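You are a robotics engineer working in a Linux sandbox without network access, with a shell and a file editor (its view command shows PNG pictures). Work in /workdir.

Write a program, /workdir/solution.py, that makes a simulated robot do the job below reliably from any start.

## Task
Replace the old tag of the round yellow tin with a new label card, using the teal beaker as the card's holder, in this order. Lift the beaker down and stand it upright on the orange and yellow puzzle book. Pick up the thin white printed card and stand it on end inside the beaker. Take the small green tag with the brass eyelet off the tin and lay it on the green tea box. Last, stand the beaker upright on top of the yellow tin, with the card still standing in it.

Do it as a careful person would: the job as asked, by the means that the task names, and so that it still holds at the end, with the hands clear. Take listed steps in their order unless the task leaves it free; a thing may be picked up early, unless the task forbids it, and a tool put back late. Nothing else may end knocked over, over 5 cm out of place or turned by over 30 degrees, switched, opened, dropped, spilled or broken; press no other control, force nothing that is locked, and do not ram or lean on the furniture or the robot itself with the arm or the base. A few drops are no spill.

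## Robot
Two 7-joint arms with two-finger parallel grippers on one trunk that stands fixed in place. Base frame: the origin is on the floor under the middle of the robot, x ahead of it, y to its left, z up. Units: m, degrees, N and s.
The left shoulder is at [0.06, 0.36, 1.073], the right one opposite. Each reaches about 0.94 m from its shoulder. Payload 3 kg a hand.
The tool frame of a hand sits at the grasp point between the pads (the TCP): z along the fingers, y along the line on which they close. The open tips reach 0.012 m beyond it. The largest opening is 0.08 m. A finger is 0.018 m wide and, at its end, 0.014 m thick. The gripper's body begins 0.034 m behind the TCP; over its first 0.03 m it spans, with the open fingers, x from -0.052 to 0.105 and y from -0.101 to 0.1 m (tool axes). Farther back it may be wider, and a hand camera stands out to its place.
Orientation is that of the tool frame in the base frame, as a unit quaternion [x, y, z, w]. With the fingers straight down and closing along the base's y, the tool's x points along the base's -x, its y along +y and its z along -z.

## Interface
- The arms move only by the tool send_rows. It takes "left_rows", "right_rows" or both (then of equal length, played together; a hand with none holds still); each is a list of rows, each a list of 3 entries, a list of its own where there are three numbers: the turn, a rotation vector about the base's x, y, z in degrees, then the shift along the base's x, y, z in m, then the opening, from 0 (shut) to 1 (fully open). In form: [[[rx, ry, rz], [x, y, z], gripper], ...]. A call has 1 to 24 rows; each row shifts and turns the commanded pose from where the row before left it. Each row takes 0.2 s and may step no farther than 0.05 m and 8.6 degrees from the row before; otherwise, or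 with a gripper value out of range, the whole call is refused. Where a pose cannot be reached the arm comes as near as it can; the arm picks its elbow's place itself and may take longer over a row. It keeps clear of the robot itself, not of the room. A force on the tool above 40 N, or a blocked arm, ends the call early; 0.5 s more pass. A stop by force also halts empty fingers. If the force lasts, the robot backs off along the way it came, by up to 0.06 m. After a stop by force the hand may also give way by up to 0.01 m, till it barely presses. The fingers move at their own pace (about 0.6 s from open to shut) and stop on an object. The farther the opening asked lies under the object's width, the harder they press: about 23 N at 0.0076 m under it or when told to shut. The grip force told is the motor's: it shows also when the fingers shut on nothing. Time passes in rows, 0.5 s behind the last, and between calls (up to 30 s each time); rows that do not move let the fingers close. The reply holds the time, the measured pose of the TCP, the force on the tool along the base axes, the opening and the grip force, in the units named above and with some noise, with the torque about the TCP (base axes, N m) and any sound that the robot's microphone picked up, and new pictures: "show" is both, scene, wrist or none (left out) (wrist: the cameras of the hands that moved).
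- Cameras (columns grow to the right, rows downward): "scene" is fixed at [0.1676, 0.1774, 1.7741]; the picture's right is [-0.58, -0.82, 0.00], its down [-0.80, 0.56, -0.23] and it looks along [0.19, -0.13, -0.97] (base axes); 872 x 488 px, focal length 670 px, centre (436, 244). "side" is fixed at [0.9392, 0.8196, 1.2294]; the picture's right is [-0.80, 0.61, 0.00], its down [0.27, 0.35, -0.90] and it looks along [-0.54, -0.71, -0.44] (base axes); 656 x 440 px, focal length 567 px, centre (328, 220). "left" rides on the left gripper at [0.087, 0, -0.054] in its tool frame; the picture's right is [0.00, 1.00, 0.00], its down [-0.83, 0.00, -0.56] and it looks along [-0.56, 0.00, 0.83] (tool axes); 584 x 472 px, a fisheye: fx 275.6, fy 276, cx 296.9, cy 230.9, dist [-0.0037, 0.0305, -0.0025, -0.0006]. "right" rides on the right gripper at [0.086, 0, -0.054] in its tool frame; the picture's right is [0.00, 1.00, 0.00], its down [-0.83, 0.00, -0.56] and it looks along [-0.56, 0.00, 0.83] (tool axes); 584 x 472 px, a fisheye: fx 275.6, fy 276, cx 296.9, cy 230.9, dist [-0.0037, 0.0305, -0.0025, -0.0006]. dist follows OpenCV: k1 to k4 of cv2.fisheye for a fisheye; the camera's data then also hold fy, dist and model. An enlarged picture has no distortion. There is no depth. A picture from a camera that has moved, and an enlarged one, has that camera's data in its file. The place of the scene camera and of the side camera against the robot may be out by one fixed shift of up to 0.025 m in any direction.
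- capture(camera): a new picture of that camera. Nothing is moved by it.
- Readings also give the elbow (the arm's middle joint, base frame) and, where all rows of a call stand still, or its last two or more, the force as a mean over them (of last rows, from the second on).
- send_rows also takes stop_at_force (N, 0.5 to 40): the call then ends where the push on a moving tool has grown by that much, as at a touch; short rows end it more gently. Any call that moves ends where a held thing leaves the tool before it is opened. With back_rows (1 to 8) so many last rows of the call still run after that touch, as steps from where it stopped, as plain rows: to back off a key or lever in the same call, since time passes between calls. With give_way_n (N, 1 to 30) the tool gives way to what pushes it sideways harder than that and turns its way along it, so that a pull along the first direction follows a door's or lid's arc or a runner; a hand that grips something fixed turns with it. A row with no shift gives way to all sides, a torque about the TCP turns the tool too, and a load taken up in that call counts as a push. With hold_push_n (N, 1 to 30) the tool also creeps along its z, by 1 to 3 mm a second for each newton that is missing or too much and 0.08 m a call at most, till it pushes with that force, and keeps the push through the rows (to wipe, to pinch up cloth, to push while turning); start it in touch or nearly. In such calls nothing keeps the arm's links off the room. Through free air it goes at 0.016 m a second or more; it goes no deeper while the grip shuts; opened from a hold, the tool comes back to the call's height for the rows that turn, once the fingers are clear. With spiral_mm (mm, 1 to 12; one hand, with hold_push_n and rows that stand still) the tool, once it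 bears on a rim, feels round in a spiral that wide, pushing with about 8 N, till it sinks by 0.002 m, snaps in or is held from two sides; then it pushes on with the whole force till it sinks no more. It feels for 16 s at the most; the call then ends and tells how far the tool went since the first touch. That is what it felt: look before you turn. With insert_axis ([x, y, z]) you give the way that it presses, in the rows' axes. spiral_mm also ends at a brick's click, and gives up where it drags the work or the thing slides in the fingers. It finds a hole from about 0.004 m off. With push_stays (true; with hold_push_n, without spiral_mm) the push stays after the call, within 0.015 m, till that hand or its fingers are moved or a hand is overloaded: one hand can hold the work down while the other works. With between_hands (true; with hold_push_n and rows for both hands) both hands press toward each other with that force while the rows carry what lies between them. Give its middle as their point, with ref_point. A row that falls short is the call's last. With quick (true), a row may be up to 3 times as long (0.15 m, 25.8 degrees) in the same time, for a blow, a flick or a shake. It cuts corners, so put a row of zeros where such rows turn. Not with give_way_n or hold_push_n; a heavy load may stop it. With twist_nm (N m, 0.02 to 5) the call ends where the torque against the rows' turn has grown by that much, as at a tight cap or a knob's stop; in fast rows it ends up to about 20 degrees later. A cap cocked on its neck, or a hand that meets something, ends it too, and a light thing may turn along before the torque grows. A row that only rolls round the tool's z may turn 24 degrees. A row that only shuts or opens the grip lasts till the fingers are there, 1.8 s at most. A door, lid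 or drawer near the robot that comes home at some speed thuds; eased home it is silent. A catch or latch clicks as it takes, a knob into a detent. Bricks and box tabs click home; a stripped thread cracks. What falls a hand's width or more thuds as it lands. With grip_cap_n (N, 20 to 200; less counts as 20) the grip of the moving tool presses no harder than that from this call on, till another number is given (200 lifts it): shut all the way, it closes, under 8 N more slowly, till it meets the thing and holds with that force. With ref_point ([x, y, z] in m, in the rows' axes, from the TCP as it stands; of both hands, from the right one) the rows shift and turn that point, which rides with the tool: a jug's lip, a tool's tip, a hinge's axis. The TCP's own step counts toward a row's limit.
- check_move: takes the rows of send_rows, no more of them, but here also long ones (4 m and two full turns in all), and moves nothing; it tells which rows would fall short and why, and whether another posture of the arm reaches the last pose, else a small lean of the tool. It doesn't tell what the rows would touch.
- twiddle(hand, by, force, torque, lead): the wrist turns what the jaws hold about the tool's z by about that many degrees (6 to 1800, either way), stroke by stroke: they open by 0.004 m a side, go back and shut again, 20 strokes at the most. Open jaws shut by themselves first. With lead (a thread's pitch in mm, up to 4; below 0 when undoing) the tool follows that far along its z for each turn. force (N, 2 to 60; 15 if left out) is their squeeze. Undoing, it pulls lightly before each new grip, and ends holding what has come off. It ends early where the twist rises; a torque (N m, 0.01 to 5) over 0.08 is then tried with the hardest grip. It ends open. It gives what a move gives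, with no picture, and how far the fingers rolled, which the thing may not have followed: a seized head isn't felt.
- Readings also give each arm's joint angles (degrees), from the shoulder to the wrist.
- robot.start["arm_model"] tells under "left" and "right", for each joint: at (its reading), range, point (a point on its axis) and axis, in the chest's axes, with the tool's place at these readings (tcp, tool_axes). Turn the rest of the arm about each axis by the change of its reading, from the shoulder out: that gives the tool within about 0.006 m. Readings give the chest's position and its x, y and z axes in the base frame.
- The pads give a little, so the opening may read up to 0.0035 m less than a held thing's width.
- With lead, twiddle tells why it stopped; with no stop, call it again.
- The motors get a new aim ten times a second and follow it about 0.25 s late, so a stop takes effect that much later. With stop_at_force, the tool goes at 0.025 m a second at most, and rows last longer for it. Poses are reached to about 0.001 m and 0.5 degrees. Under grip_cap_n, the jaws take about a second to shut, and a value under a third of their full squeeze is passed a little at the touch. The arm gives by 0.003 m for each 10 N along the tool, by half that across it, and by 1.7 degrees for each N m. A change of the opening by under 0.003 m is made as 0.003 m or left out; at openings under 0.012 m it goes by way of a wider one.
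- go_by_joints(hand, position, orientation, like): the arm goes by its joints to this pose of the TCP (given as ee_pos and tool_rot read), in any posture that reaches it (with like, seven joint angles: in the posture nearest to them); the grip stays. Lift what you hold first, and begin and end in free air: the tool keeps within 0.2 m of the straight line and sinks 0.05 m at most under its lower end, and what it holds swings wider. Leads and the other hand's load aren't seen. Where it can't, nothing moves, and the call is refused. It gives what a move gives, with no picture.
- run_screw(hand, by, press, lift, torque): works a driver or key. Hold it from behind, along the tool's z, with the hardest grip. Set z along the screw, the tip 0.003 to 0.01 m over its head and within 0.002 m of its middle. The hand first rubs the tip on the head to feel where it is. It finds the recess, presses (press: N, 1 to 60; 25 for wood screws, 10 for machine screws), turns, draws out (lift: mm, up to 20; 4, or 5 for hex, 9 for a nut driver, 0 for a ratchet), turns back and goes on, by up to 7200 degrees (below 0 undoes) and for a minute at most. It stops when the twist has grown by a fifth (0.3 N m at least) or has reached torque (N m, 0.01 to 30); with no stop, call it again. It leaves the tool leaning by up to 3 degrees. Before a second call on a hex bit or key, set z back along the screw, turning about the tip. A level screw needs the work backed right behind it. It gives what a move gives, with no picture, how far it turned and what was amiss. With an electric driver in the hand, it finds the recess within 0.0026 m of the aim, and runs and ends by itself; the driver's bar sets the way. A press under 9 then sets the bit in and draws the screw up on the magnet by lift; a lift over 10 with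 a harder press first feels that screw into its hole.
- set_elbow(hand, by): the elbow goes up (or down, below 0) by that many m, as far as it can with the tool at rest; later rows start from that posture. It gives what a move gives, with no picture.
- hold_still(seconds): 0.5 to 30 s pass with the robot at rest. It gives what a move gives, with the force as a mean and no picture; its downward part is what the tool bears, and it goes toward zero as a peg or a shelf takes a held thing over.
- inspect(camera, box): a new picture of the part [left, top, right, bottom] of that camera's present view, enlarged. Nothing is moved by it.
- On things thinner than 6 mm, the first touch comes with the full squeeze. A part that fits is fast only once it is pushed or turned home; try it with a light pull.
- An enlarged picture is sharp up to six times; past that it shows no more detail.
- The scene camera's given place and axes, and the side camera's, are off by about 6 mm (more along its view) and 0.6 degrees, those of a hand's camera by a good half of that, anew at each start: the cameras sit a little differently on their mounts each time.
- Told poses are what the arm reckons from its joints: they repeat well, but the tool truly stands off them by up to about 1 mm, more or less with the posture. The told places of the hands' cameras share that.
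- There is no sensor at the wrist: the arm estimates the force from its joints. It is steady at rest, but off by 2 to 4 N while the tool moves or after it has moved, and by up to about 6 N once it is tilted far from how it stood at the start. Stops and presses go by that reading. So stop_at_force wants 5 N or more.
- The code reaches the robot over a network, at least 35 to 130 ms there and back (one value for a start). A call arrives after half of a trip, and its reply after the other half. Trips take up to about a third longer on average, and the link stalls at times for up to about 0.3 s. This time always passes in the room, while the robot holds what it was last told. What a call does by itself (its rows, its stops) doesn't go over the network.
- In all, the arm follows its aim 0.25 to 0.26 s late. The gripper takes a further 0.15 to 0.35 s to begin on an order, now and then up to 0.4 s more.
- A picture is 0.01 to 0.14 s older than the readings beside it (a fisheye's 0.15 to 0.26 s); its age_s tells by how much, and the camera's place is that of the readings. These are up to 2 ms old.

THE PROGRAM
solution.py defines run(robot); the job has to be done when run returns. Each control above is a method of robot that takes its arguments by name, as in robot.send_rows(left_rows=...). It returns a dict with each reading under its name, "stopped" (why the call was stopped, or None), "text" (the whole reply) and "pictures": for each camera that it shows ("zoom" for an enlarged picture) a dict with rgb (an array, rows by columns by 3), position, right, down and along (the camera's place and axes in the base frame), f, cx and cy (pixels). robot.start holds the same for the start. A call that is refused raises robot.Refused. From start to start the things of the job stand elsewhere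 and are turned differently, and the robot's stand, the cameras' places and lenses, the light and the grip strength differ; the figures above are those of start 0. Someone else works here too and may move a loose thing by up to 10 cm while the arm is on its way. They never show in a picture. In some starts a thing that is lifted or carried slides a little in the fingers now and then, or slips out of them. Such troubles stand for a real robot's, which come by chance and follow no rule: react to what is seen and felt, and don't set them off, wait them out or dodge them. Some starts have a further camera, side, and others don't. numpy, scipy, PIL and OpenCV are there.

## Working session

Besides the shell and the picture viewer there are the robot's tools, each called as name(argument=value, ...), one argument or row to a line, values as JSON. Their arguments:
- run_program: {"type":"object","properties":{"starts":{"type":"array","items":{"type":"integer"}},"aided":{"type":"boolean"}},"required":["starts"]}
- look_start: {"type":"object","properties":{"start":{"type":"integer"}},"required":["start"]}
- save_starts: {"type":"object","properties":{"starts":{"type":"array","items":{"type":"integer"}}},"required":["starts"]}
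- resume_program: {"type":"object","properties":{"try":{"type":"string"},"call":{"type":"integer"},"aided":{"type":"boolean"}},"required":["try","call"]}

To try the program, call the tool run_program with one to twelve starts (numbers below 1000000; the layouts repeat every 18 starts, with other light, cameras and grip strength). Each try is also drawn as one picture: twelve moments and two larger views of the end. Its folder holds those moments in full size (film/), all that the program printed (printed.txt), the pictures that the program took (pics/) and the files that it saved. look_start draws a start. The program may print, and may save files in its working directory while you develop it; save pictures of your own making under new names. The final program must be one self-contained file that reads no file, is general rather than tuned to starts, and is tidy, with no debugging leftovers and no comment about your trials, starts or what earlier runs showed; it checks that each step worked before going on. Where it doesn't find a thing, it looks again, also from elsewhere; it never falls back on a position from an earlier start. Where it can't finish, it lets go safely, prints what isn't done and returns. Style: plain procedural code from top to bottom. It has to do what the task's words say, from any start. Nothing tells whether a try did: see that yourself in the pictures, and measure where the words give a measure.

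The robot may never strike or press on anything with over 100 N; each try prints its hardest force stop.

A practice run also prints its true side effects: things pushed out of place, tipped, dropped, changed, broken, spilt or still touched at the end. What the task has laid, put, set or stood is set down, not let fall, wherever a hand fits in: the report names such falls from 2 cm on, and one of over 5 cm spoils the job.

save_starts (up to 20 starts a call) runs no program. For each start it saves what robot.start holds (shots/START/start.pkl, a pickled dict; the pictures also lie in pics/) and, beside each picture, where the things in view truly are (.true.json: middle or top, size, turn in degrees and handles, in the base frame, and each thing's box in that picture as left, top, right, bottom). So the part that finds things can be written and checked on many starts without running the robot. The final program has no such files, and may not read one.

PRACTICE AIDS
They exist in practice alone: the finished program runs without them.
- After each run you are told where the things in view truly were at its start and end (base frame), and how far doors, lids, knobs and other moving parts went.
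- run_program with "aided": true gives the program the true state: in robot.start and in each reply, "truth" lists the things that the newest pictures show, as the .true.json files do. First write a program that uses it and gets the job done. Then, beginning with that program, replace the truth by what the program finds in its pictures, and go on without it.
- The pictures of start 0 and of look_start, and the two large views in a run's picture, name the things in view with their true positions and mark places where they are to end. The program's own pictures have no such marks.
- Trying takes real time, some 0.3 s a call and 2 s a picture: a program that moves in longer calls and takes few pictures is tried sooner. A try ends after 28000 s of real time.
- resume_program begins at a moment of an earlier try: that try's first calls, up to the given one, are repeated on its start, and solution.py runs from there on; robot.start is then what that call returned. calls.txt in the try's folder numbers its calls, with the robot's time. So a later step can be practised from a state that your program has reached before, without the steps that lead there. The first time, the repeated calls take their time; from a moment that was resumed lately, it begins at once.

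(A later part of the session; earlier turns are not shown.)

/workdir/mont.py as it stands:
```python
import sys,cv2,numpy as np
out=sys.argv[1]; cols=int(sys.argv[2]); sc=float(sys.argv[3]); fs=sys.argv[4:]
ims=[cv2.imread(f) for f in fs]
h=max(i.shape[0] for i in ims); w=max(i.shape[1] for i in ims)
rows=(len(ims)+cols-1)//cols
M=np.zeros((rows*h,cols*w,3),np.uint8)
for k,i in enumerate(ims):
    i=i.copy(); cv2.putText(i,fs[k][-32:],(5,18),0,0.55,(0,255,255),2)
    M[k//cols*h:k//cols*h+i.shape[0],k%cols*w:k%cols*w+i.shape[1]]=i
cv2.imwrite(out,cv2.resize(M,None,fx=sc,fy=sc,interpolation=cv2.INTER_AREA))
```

View /workdir/v/m1.png

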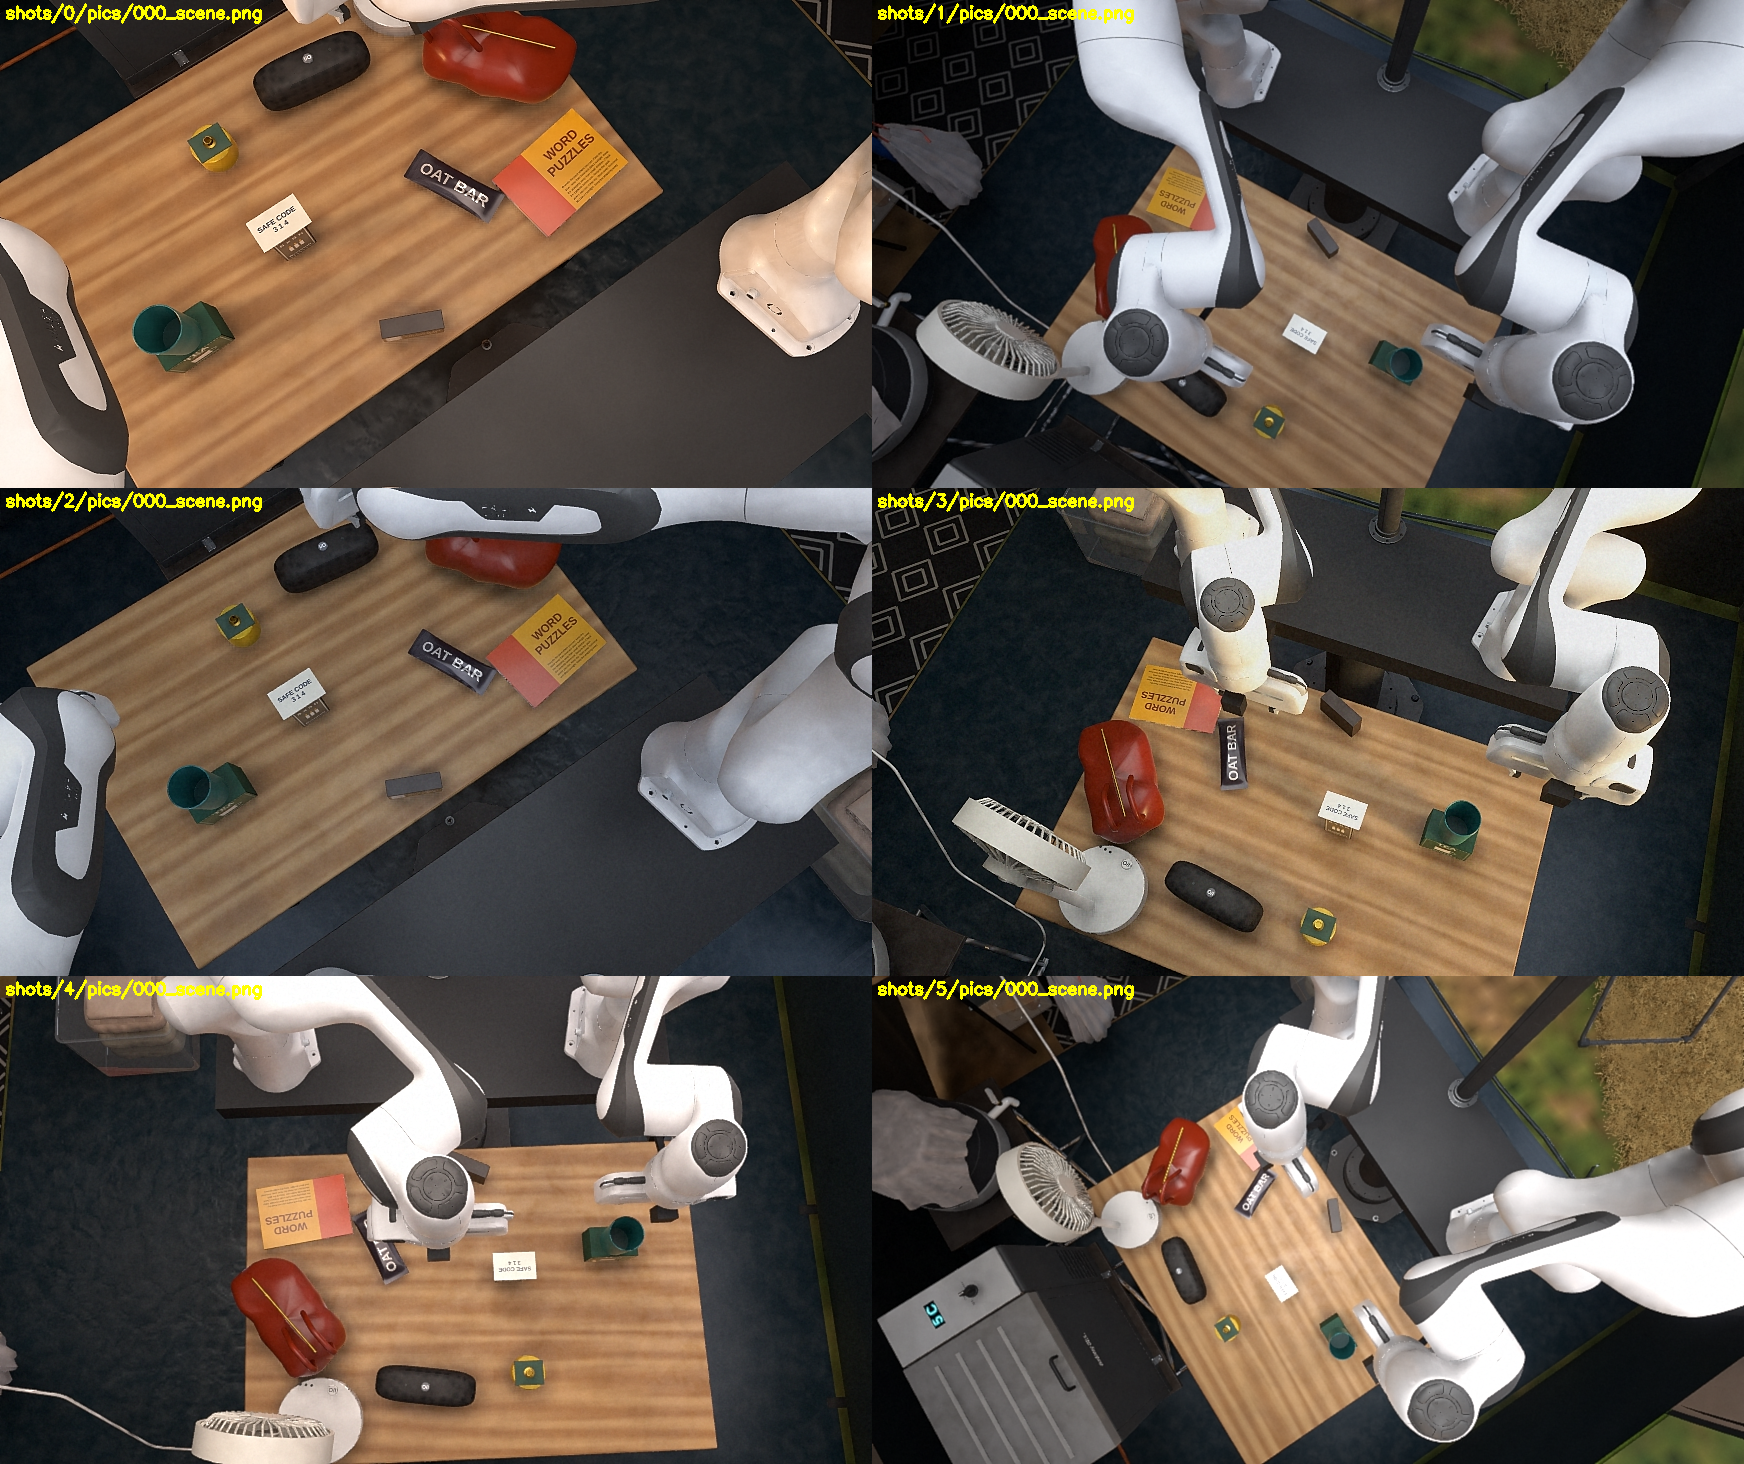

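View /workdir/v/m2.png

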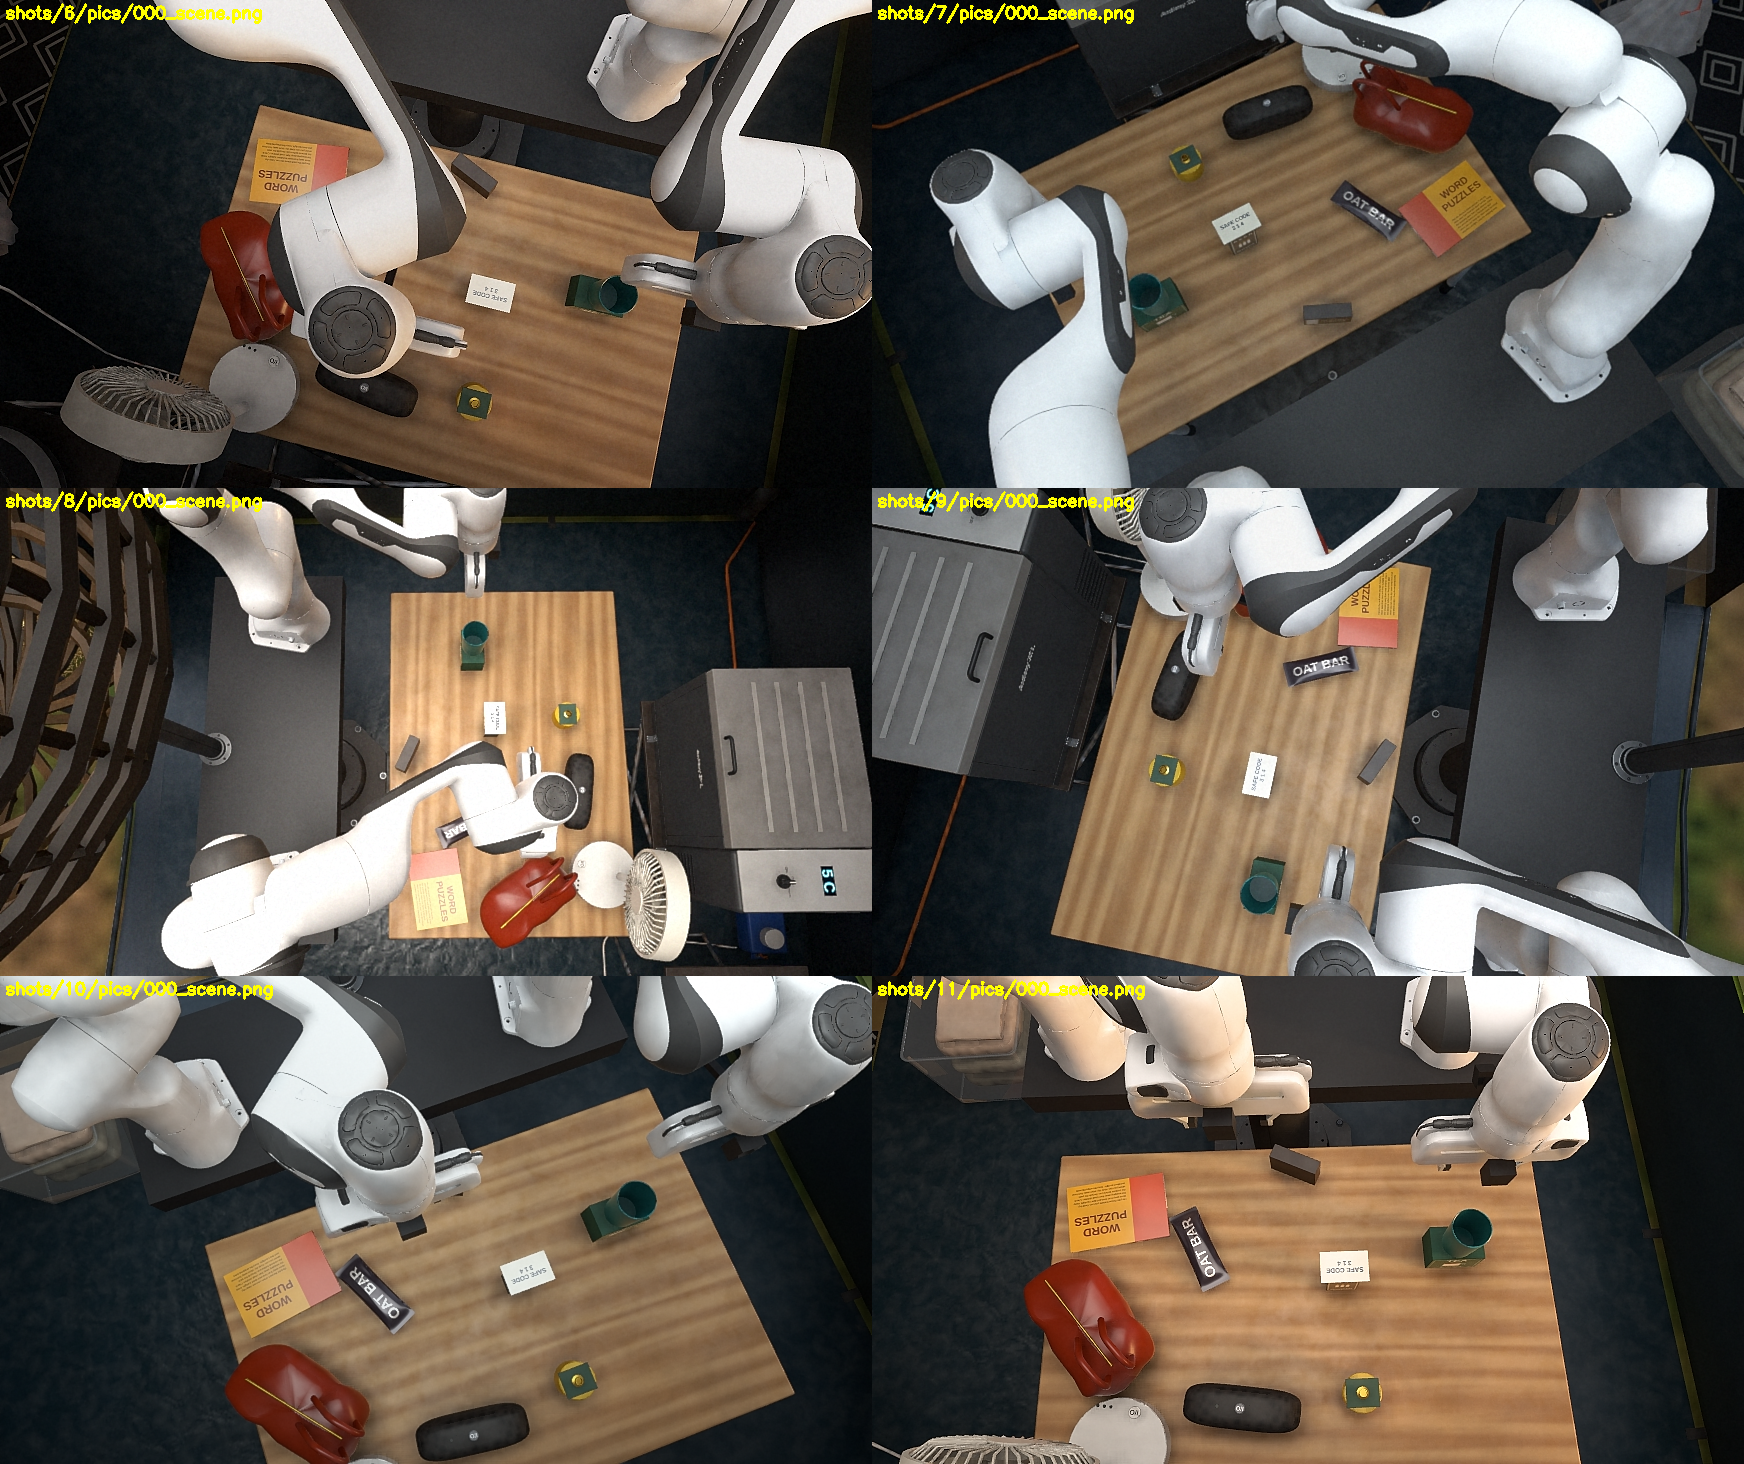

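View /workdir/v/m3.png

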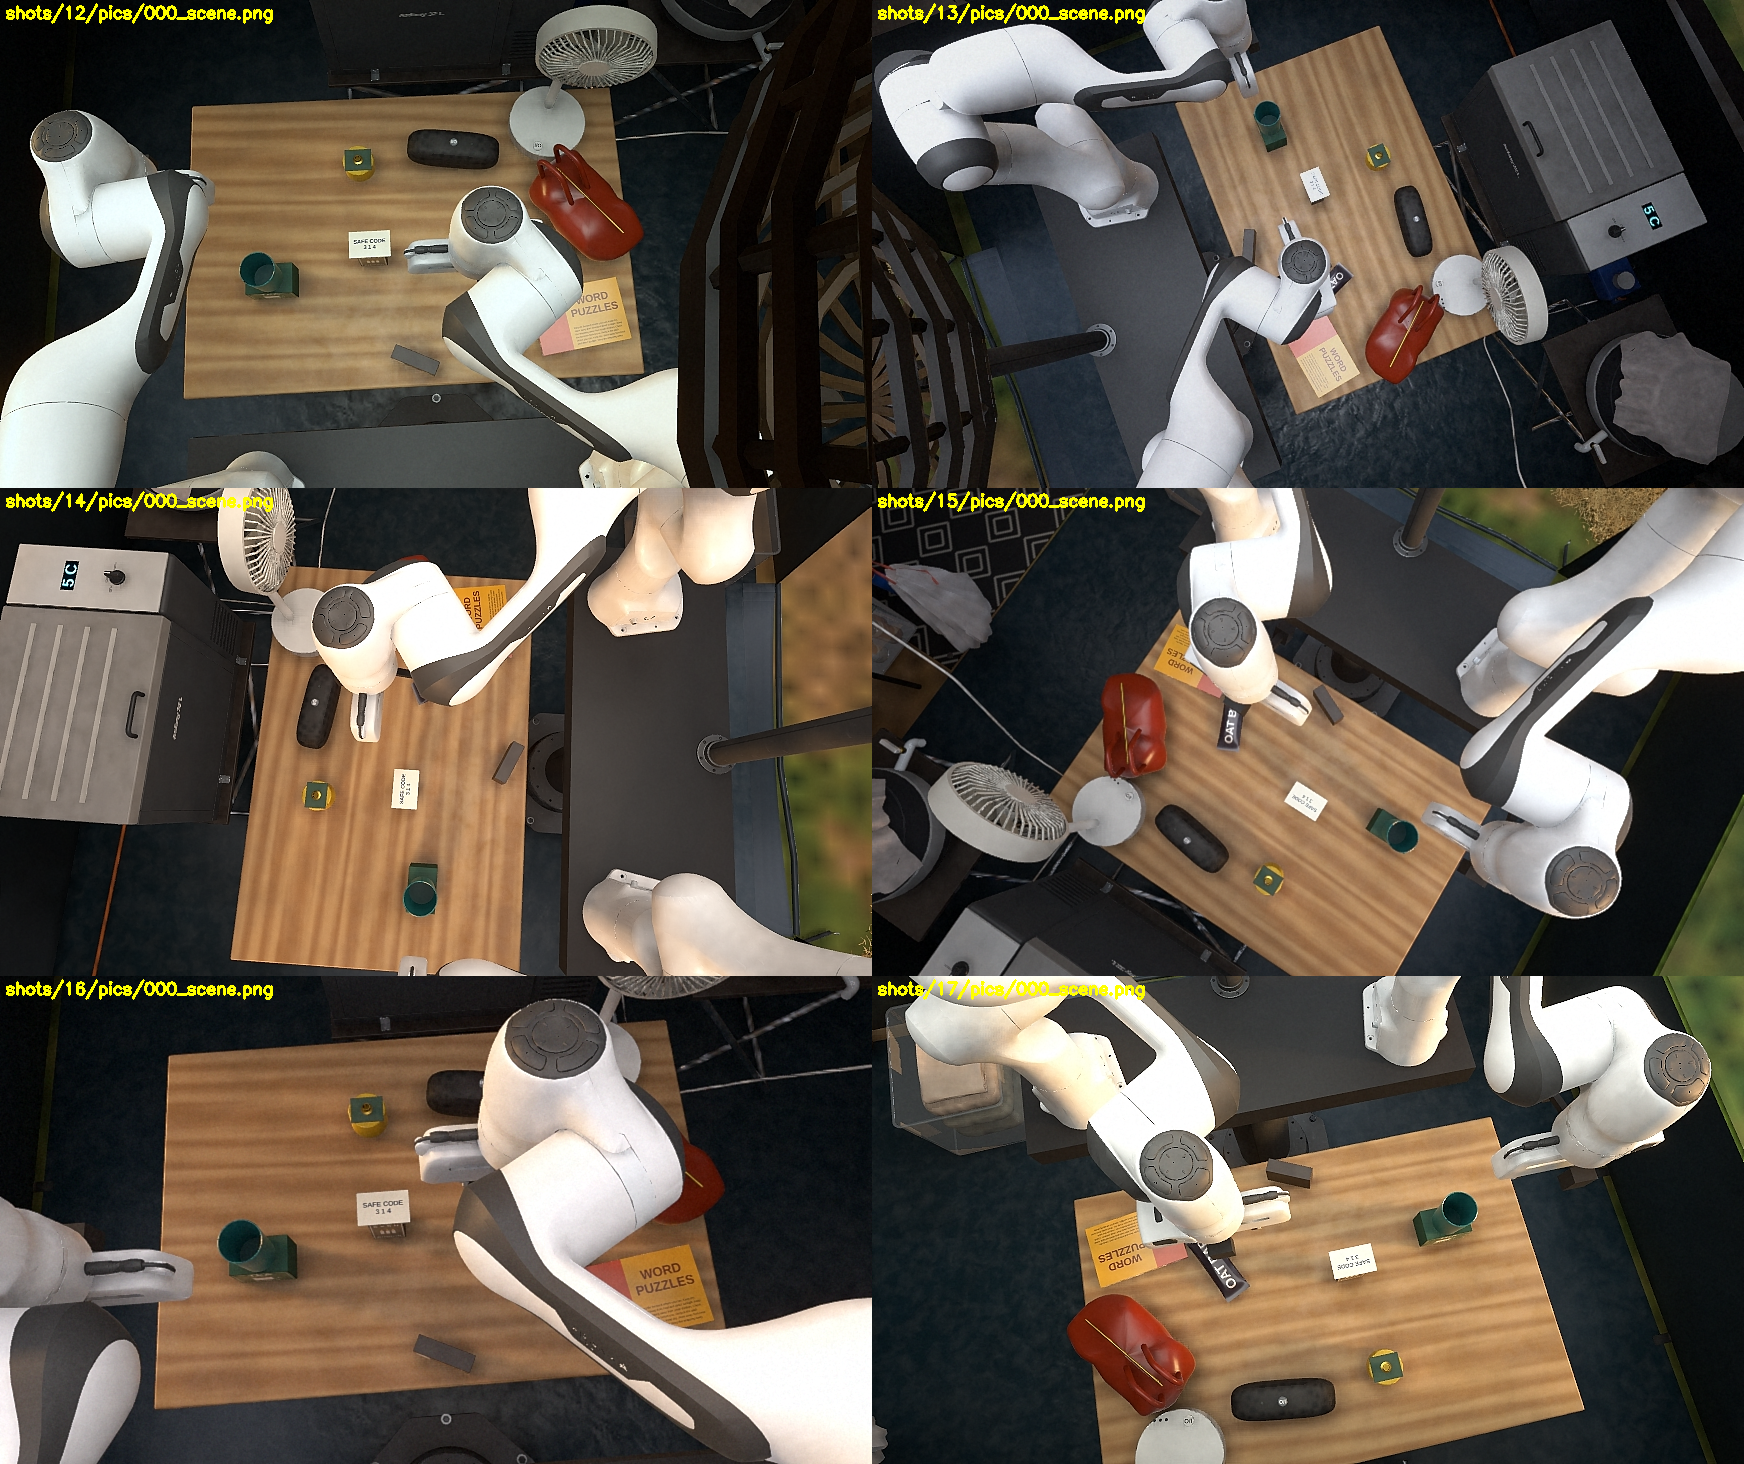

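```bash
cd /workdir; python3 mont.py v/m1.png 3 1 shots/{0,1,2,3,4,5,6,7,8}/pics/000_side.png;python3 mont.py v/m2.png 3 1 shots/{0,1,2,3,4,5,6,7,8}/pics/000_left.png; python3 - <<'E'
import pickle
for s in range(18):
    st=pickle.load(open(f'shots/{s}/start.pkl','rb'))
    p=st['pictures']
    print(s,[(c,p[c]['rgb'].shape,p[c]['f'],p[c].get('model'),None if 'dist' not in p[c] else list(p[c]['dist'])) for c in p if c in('left','scene')], p['side']['position'], p['left']['position']-st['left_ee_pos'], p['left']['along'])
E
```

```text
0 [('scene', (488, 872, 3), 670.4, None, None), ('left', (472, 584, 3), 275.6, 'fisheye', [np.float64(-0.0037), np.float64(0.0305), np.float64(-0.0025), np.float64(-0.0006)])] [0.9392 0.8196 1.2294] [-0.0863 -0.0002  0.0537] [ 5.628e-01  5.000e-04 -8.265e-01]
1 [('scene', (488, 872, 3), 437.4, None, None), ('left', (472, 584, 3), 275.6, 'fisheye', [np.float64(-0.0037), np.float64(0.0305), np.float64(-0.0025), np.float64(-0.0006)])] [0.7529 0.8309 1.0308] [-0.0868  0.      0.054 ] [ 5.610e-01  6.000e-04 -8.279e-01]
2 [('scene', (488, 872, 3), 586.8, None, None), ('left', (472, 584, 3), 275.6, 'fisheye', [np.float64(-0.0037), np.float64(0.0305), np.float64(-0.0025), np.float64(-0.0006)])] [0.1409 0.7771 1.2031] [-0.087  -0.0004  0.0539] [ 0.563  -0.0009 -0.8264]
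3 [('scene', (488, 872, 3), 668.5, None, None), ('left', (472, 584, 3), 275.6, 'fisheye', [np.float64(-0.0037), np.float64(0.0305), np.float64(-0.0025), np.float64(-0.0006)])] [0.0489 0.7313 1.2328] [-0.0861  0.      0.0541] [ 0.5623 -0.0012 -0.8269]
4 [('scene', (488, 872, 3), 670.4, None, None), ('left', (472, 584, 3), 275.6, 'fisheye', [np.float64(-0.0037), np.float64(0.0305), np.float64(-0.0025), np.float64(-0.0006)])] [0.8582 0.75   1.1658] [-8.68e-02  1.00e-04  5.37e-02] [ 0.5634 -0.     -0.8262]
5 [('scene', (488, 872, 3), 367.2, None, None), ('left', (472, 584, 3), 275.6, 'fisheye', [np.float64(-0.0037), np.float64(0.0305), np.float64(-0.0025), np.float64(-0.0006)])] [1.0366 0.7629 1.0659] [-0.0866  0.0002  0.054 ] [ 5.611e-01 -2.000e-04 -8.278e-01]
6 [('scene', (488, 872, 3), 539.0, None, None), ('left', (472, 584, 3), 275.6, 'fisheye', [np.float64(-0.0037), np.float64(0.0305), np.float64(-0.0025), np.float64(-0.0006)])] [1.0942 0.609  1.2291] [-0.0865 -0.0009  0.0539] [ 0.5624  0.0034 -0.8269]
7 [('scene', (488, 872, 3), 670.4, None, None), ('left', (472, 584, 3), 275.6, 'fisheye', [np.float64(-0.0037), np.float64(0.0305), np.float64(-0.0025), np.float64(-0.0006)])] [0.9613 0.5905 1.2495] [-0.0866  0.0002  0.054 ] [ 0.5621  0.0014 -0.8271]
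8 [('scene', (488, 872, 3), 523.8, None, None), ('left', (472, 584, 3), 275.6, 'fisheye', [np.float64(-0.0037), np.float64(0.0305), np.float64(-0.0025), np.float64(-0.0006)])] [0.9832 0.6591 1.1439] [-0.0866  0.      0.054 ] [ 0.561   0.0017 -0.8279]
9 [('scene', (488, 872, 3), 504.9, None, None), ('left', (472, 584, 3), 275.6, 'fisheye', [np.float64(-0.0037), np.float64(0.0305), np.float64(-0.0025), np.float64(-0.0006)])] [0.9575 0.785  1.1632] [-0.0868 -0.0004  0.0541] [ 5.636e-01  6.000e-04 -8.261e-01]
10 [('scene', (488, 872, 3), 562.9, None, None), ('left', (472, 584, 3), 275.6, 'fisheye', [np.float64(-0.0037), np.float64(0.0305), np.float64(-0.0025), np.float64(-0.0006)])] [0.7413 0.7855 1.2069] [-0.0869 -0.0003  0.054 ] [ 5.623e-01 -4.000e-04 -8.270e-01]
11 [('scene', (488, 872, 3), 561.4, None, None), ('left', (472, 584, 3), 275.6, 'fisheye', [np.float64(-0.0037), np.float64(0.0305), np.float64(-0.0025), np.float64(-0.0006)])] [0.9498 0.7301 1.0476] [-8.71e-02 -1.00e-04  5.40e-02] [ 5.618e-01 -6.000e-04 -8.273e-01]
12 [('scene', (488, 872, 3), 670.4, None, None), ('left', (472, 584, 3), 275.6, 'fisheye', [np.float64(-0.0037), np.float64(0.0305), np.float64(-0.0025), np.float64(-0.0006)])] [0.8443 0.7719 1.1942] [-0.087  -0.0002  0.0541] [ 0.5626 -0.0016 -0.8267]
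13 [('scene', (488, 872, 3), 508.8, None, None), ('left', (472, 584, 3), 275.6, 'fisheye', [np.float64(-0.0037), np.float64(0.0305), np.float64(-0.0025), np.float64(-0.0006)])] [1.1434 0.5977 1.1424] [-0.0867  0.      0.054 ] [ 0.5631  0.0014 -0.8264]
14 [('scene', (488, 872, 3), 464.1, None, None), ('left', (472, 584, 3), 275.6, 'fisheye', [np.float64(-0.0037), np.float64(0.0305), np.float64(-0.0025), np.float64(-0.0006)])] [0.9269 0.8008 1.0716] [-0.0868  0.      0.0537] [ 0.5621 -0.0018 -0.8271]
15 [('scene', (488, 872, 3), 422.6, None, None), ('left', (472, 584, 3), 275.6, 'fisheye', [np.float64(-0.0037), np.float64(0.0305), np.float64(-0.0025), np.float64(-0.0006)])] [1.2699 0.2652 1.1826] [-0.0868  0.      0.0536] [ 0.5645 -0.0015 -0.8254]
16 [('scene', (488, 872, 3), 630.0, None, None), ('left', (472, 584, 3), 275.6, 'fisheye', [np.float64(-0.0037), np.float64(0.0305), np.float64(-0.0025), np.float64(-0.0006)])] [1.3434 0.0693 1.1809] [-0.0865  0.0004  0.0541] [ 5.612e-01  4.000e-04 -8.277e-01]
17 [('scene', (488, 872, 3), 511.2, None, None), ('left', (472, 584, 3), 275.6, 'fisheye', [np.float64(-0.0037), np.float64(0.0305), np.float64(-0.0025), np.float64(-0.0006)])] [0.8785 0.7635 1.1431] [-0.0866  0.0003  0.054 ] [ 0.5625  0.0014 -0.8268]
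```

View /workdir/v/m1.png

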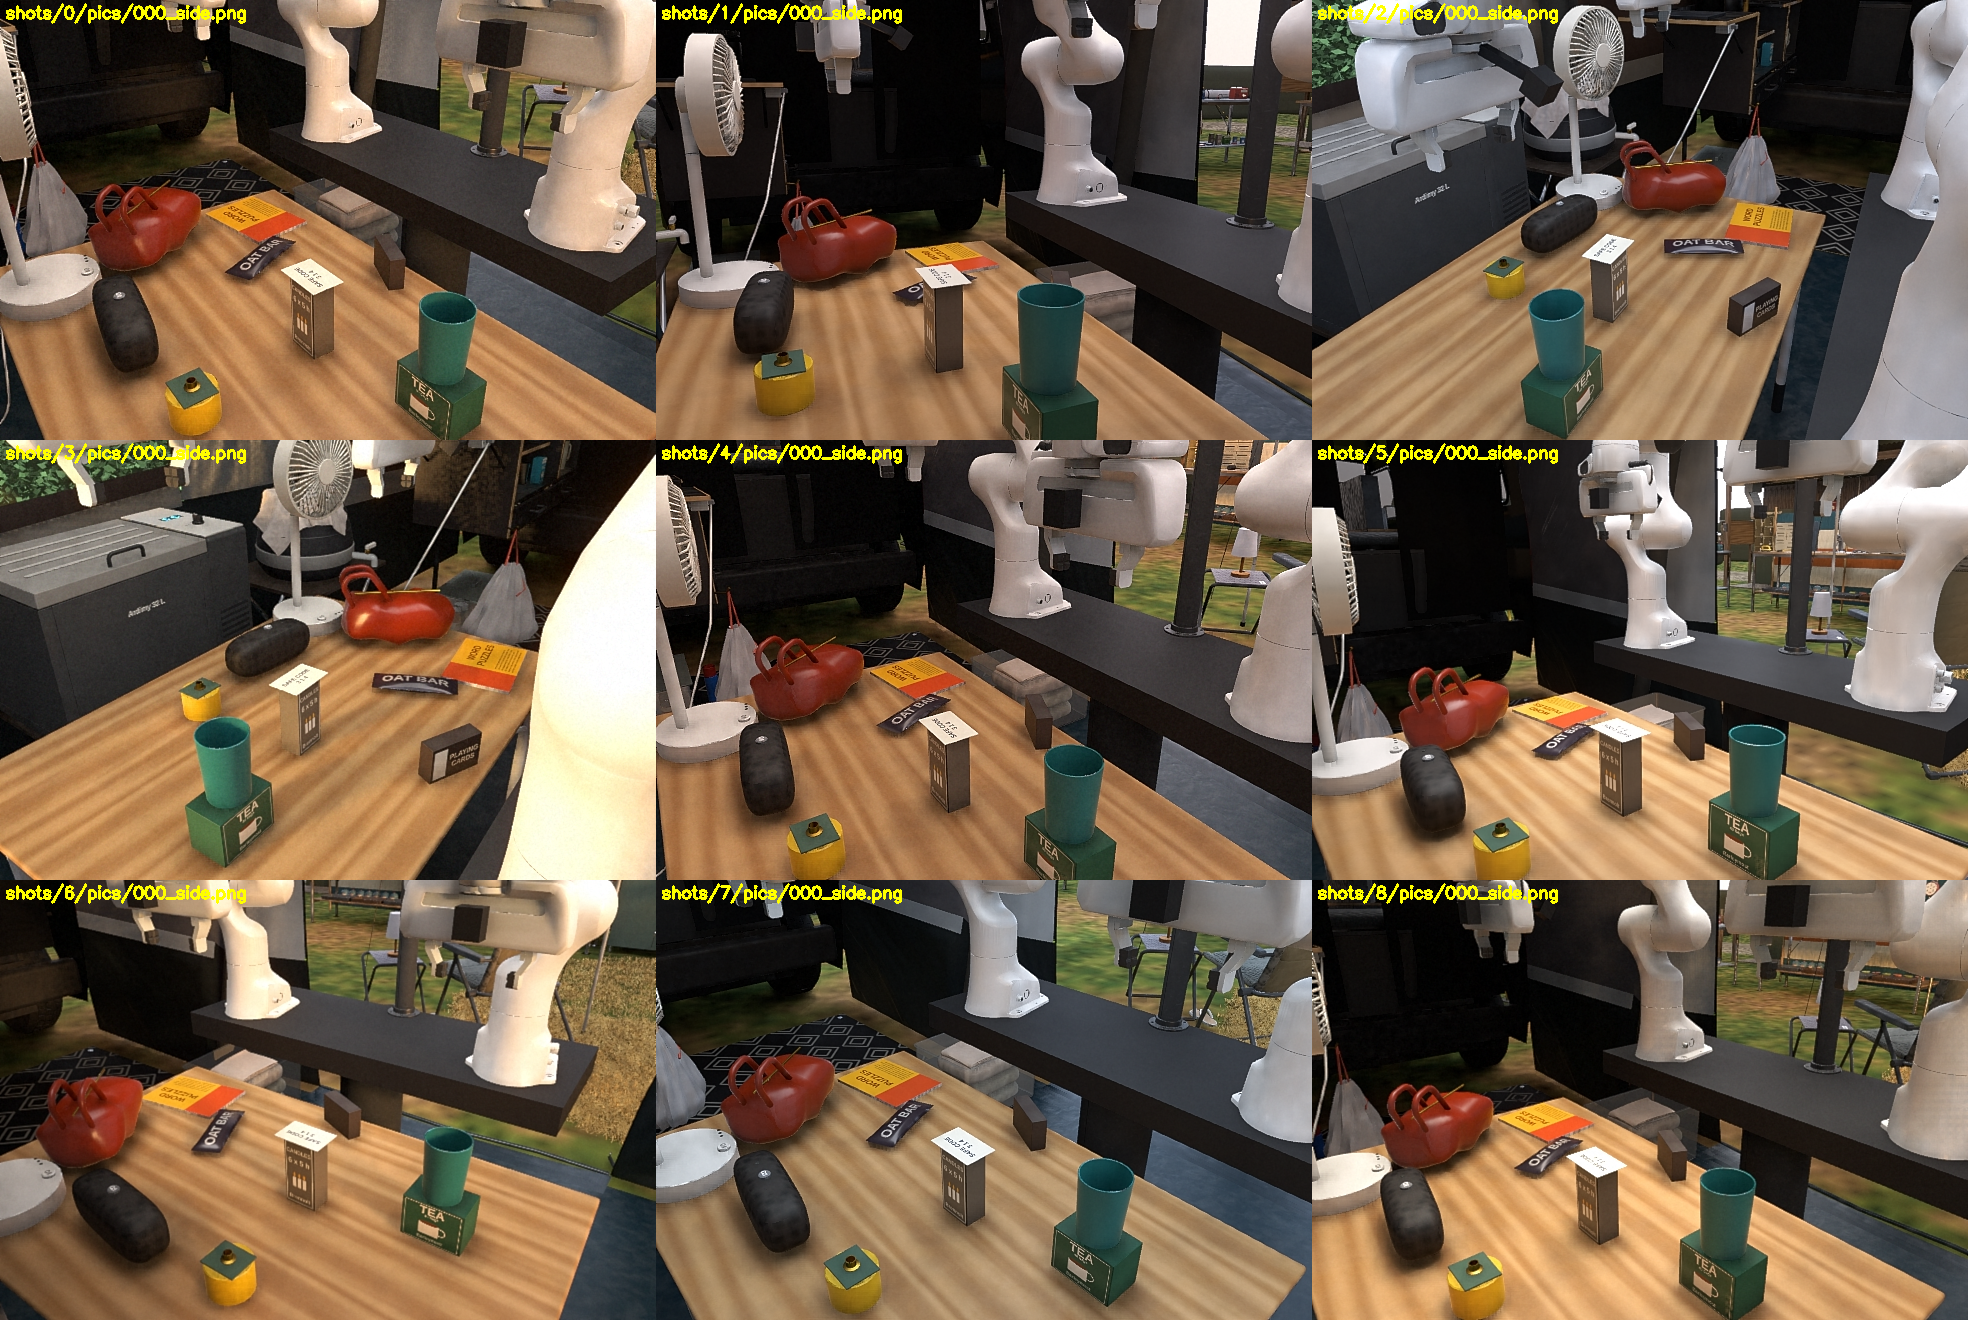

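View /workdir/v/m2.png

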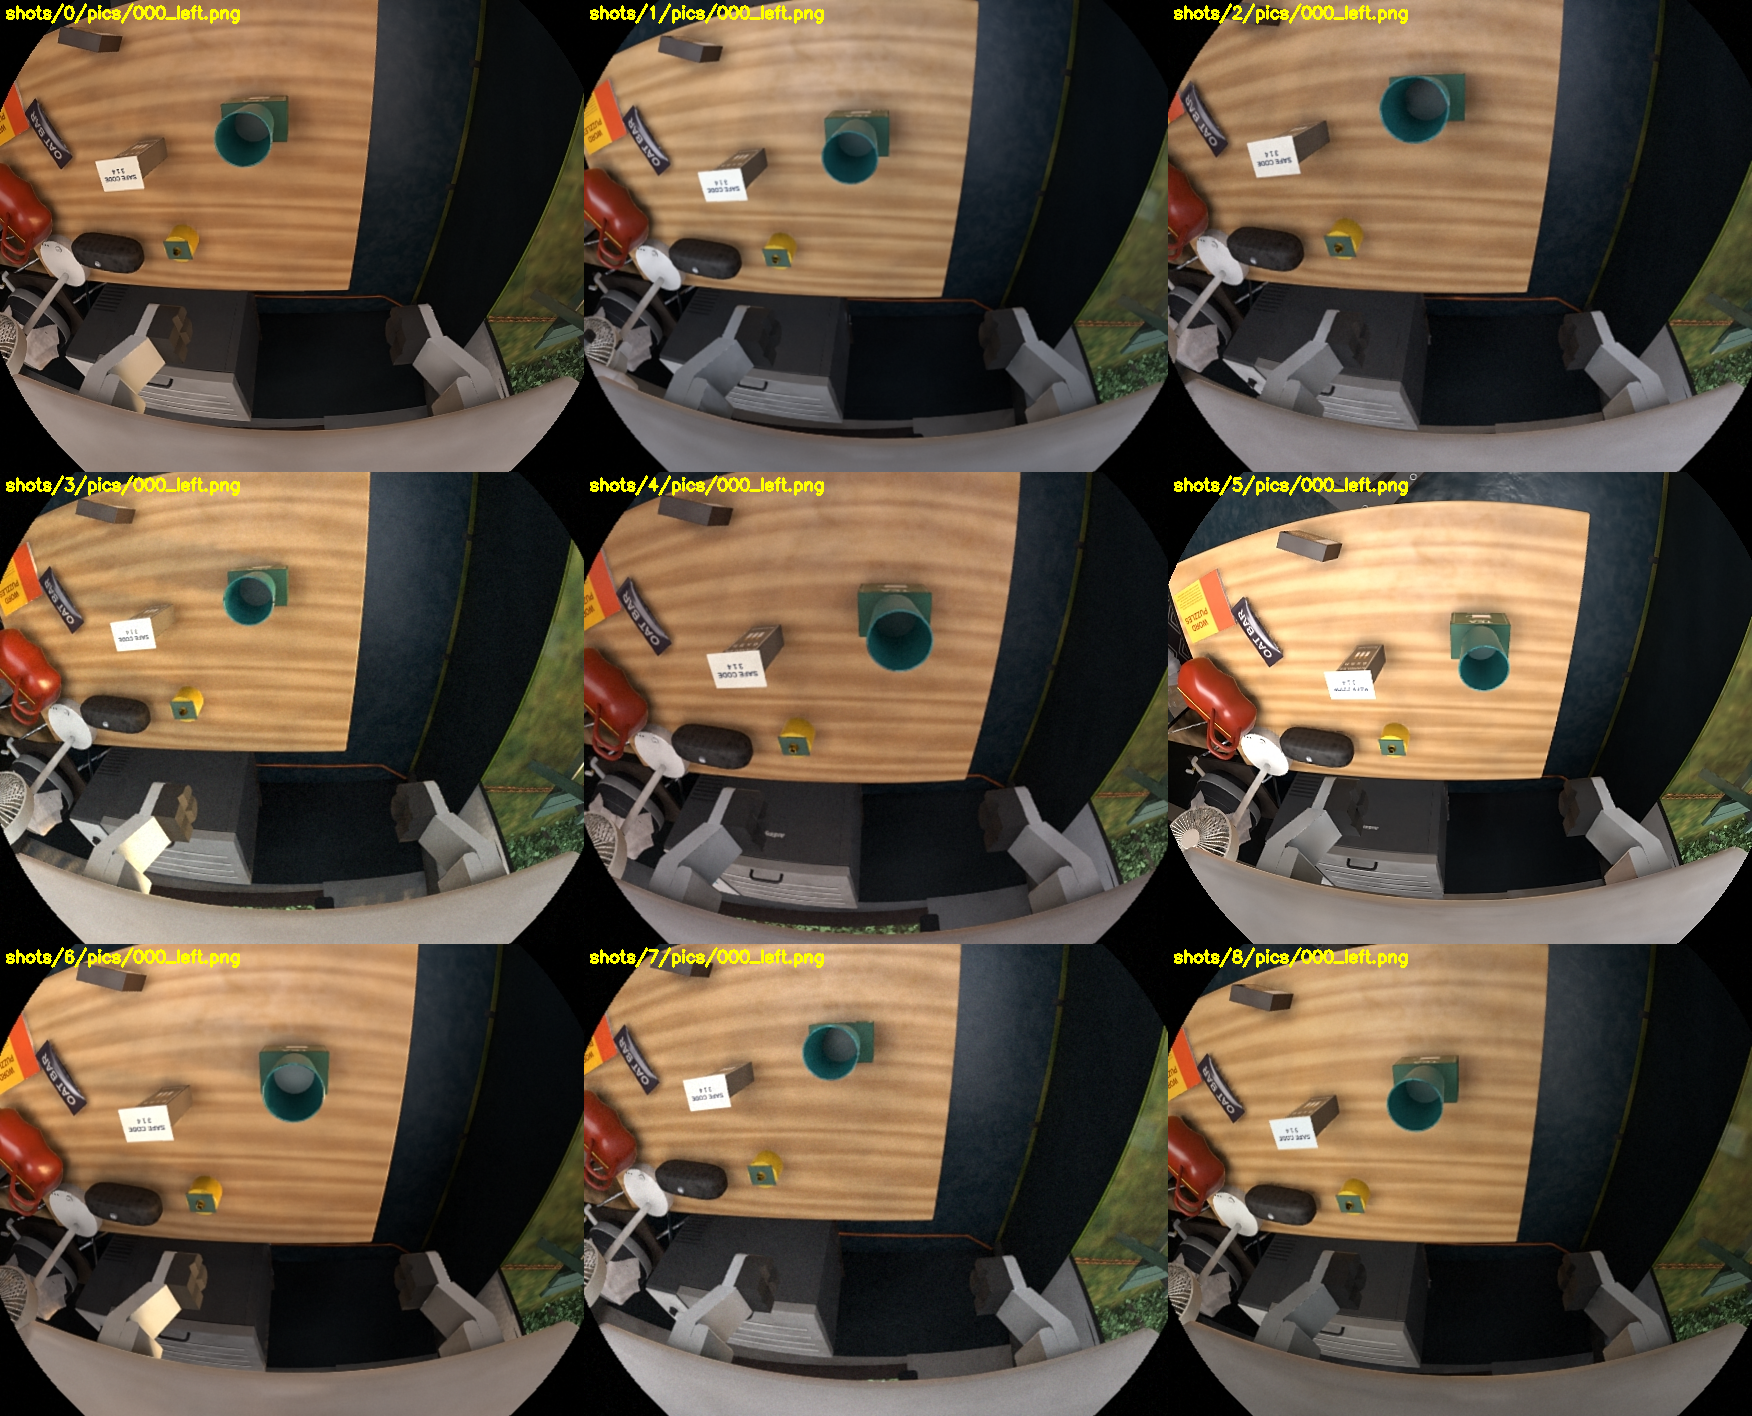

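```bash
cd /workdir; mkdir -p dev; cat > dev/base.py <<'E'
import numpy as np, time, pickle
from scipy.spatial.transform import Rotation as Rot
DOWN = np.array([[-1.,0,0],[0,1,0],[0,0,-1]])
S = {}
def upd(r):
    S.update({k:v for k,v in r.items() if k not in('pictures',)})
    return r
def pose(h):
    return np.array(S[h+'_ee_pos']), Rot.from_quat(S[h+'_tool_rot']).as_matrix()
def tool(yaw, tilt=0, roll=0):
    return Rot.from_euler('z',yaw,degrees=True).as_matrix() @ Rot.from_euler('y',-tilt,degrees=True).as_matrix() @ DOWN @ Rot.from_euler('z',roll,degrees=True).as_matrix()
GRIP={'left':1.0,'right':1.0}
def rows_to(h,p,R,step=0.04,ang=8.0):
    p0,R0=pose(h)
    if R is None: R=R0
    rv=Rot.from_matrix(R@R0.T).as_rotvec(degrees=True); d=np.array(p)-p0
    n=max(1,int(np.ceil(max(np.linalg.norm(d)/step,np.linalg.norm(rv)/ang))))
    return [[(rv/n).tolist(),(d/n).tolist(),GRIP[h]]]*n
def move(robot,h,p,R=None,step=0.04,ang=8.0,**kw):
    rows=rows_to(h,p,R,step,ang)
    while rows:
        r=upd(robot.send_rows(**{h+'_rows':rows[:24]},**kw)); rows=rows[24:]
        if r['stopped']: print('STOP',r['stopped']); break
    p1,R1=pose(h)
    print('move',h,np.round(p,4),'err mm',np.round((p1-p)*1000,1),'ang',None if R is None else round(np.degrees(Rot.from_matrix(R@R1.T).magnitude()),2),'q',S[h+'_joint angles'],'F',S[h+'_wrist_force'],'t',S['time_s'])
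    return r
def grip(robot,h,g,**kw):
    GRIP[h]=g
    r=upd(robot.send_rows(**{h+'_rows':[[[0,0,0],[0,0,0],g]]},**kw))
    print('grip',h,g,S[h+'_opening'],S[h+'_grip_force'],S[h+'_wrist_force'],r['stopped'])
    return r
T={}
def truth(r):
    for t in r.get('truth',[]) or []:
        T[t['name']]=t
    return T
E
cat dev/base.py - > solution.py <<'E'
def run(robot):
    upd(robot.start)
    print(type(robot.start['truth']), str(robot.start['truth'])[:600])
    truth(robot.start)
    b=np.array(T['picnic beaker']['centre']); k=np.array(T['puzzle book']['centre']); c=np.array(T['code card']['centre']); g=np.array(T['mint tin']['centre'])
    r=robot.check_move(left_rows=[[[0,0,0],(k+[0,0,0.1]-pose('left')[0]).tolist(),1]]); print({a:v for a,v in r.items() if a!='pictures'})
    r=robot.check_move(left_rows=[[[0,0,0],[0,0,0.02],1]]); print({a:v for a,v in r.items() if a!='pictures'})
    r=move(robot,'right',[0.35,-0.45,1.1],DOWN,show='wrist'); print(r['text']); print(r.keys())
    r=move(robot,'left',b+[0,0,0.12],DOWN,show='wrist')
    r=move(robot,'left',b+[0,0,0.075],DOWN,show='wrist')
    r=robot.inspect(camera='left',box=[150,150,450,400]); print(r['text'],{a:{x:y for x,y in v.items() if x!='rgb'} for a,v in r['pictures'].items()}, r['pictures']['zoom']['rgb'].shape)
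    r=move(robot,'left',b+[0,0,0.15],DOWN)
    r=move(robot,'left',c+[0,0,0.15],DOWN,show='wrist')
    r=move(robot,'left',g+[0,0,0.2],tool(-20,10),show='wrist')
    r=move(robot,'left',g+[0,0,0.08],tool(-20,10),show='wrist')
    r=robot.inspect(camera='left',box=[200,150,400,350])
    r=move(robot,'left',g+[0,0,0.2],tool(-20,10))
    grip(robot,'left',0,show='wrist')
    r=robot.inspect(camera='left',box=[200,250,400,450])
    r=robot.capture(camera='side'); print(r.keys(), r['text'])
    import os; print(os.getcwd(), os.listdir('.'))
E
```

```text
(no output)
```

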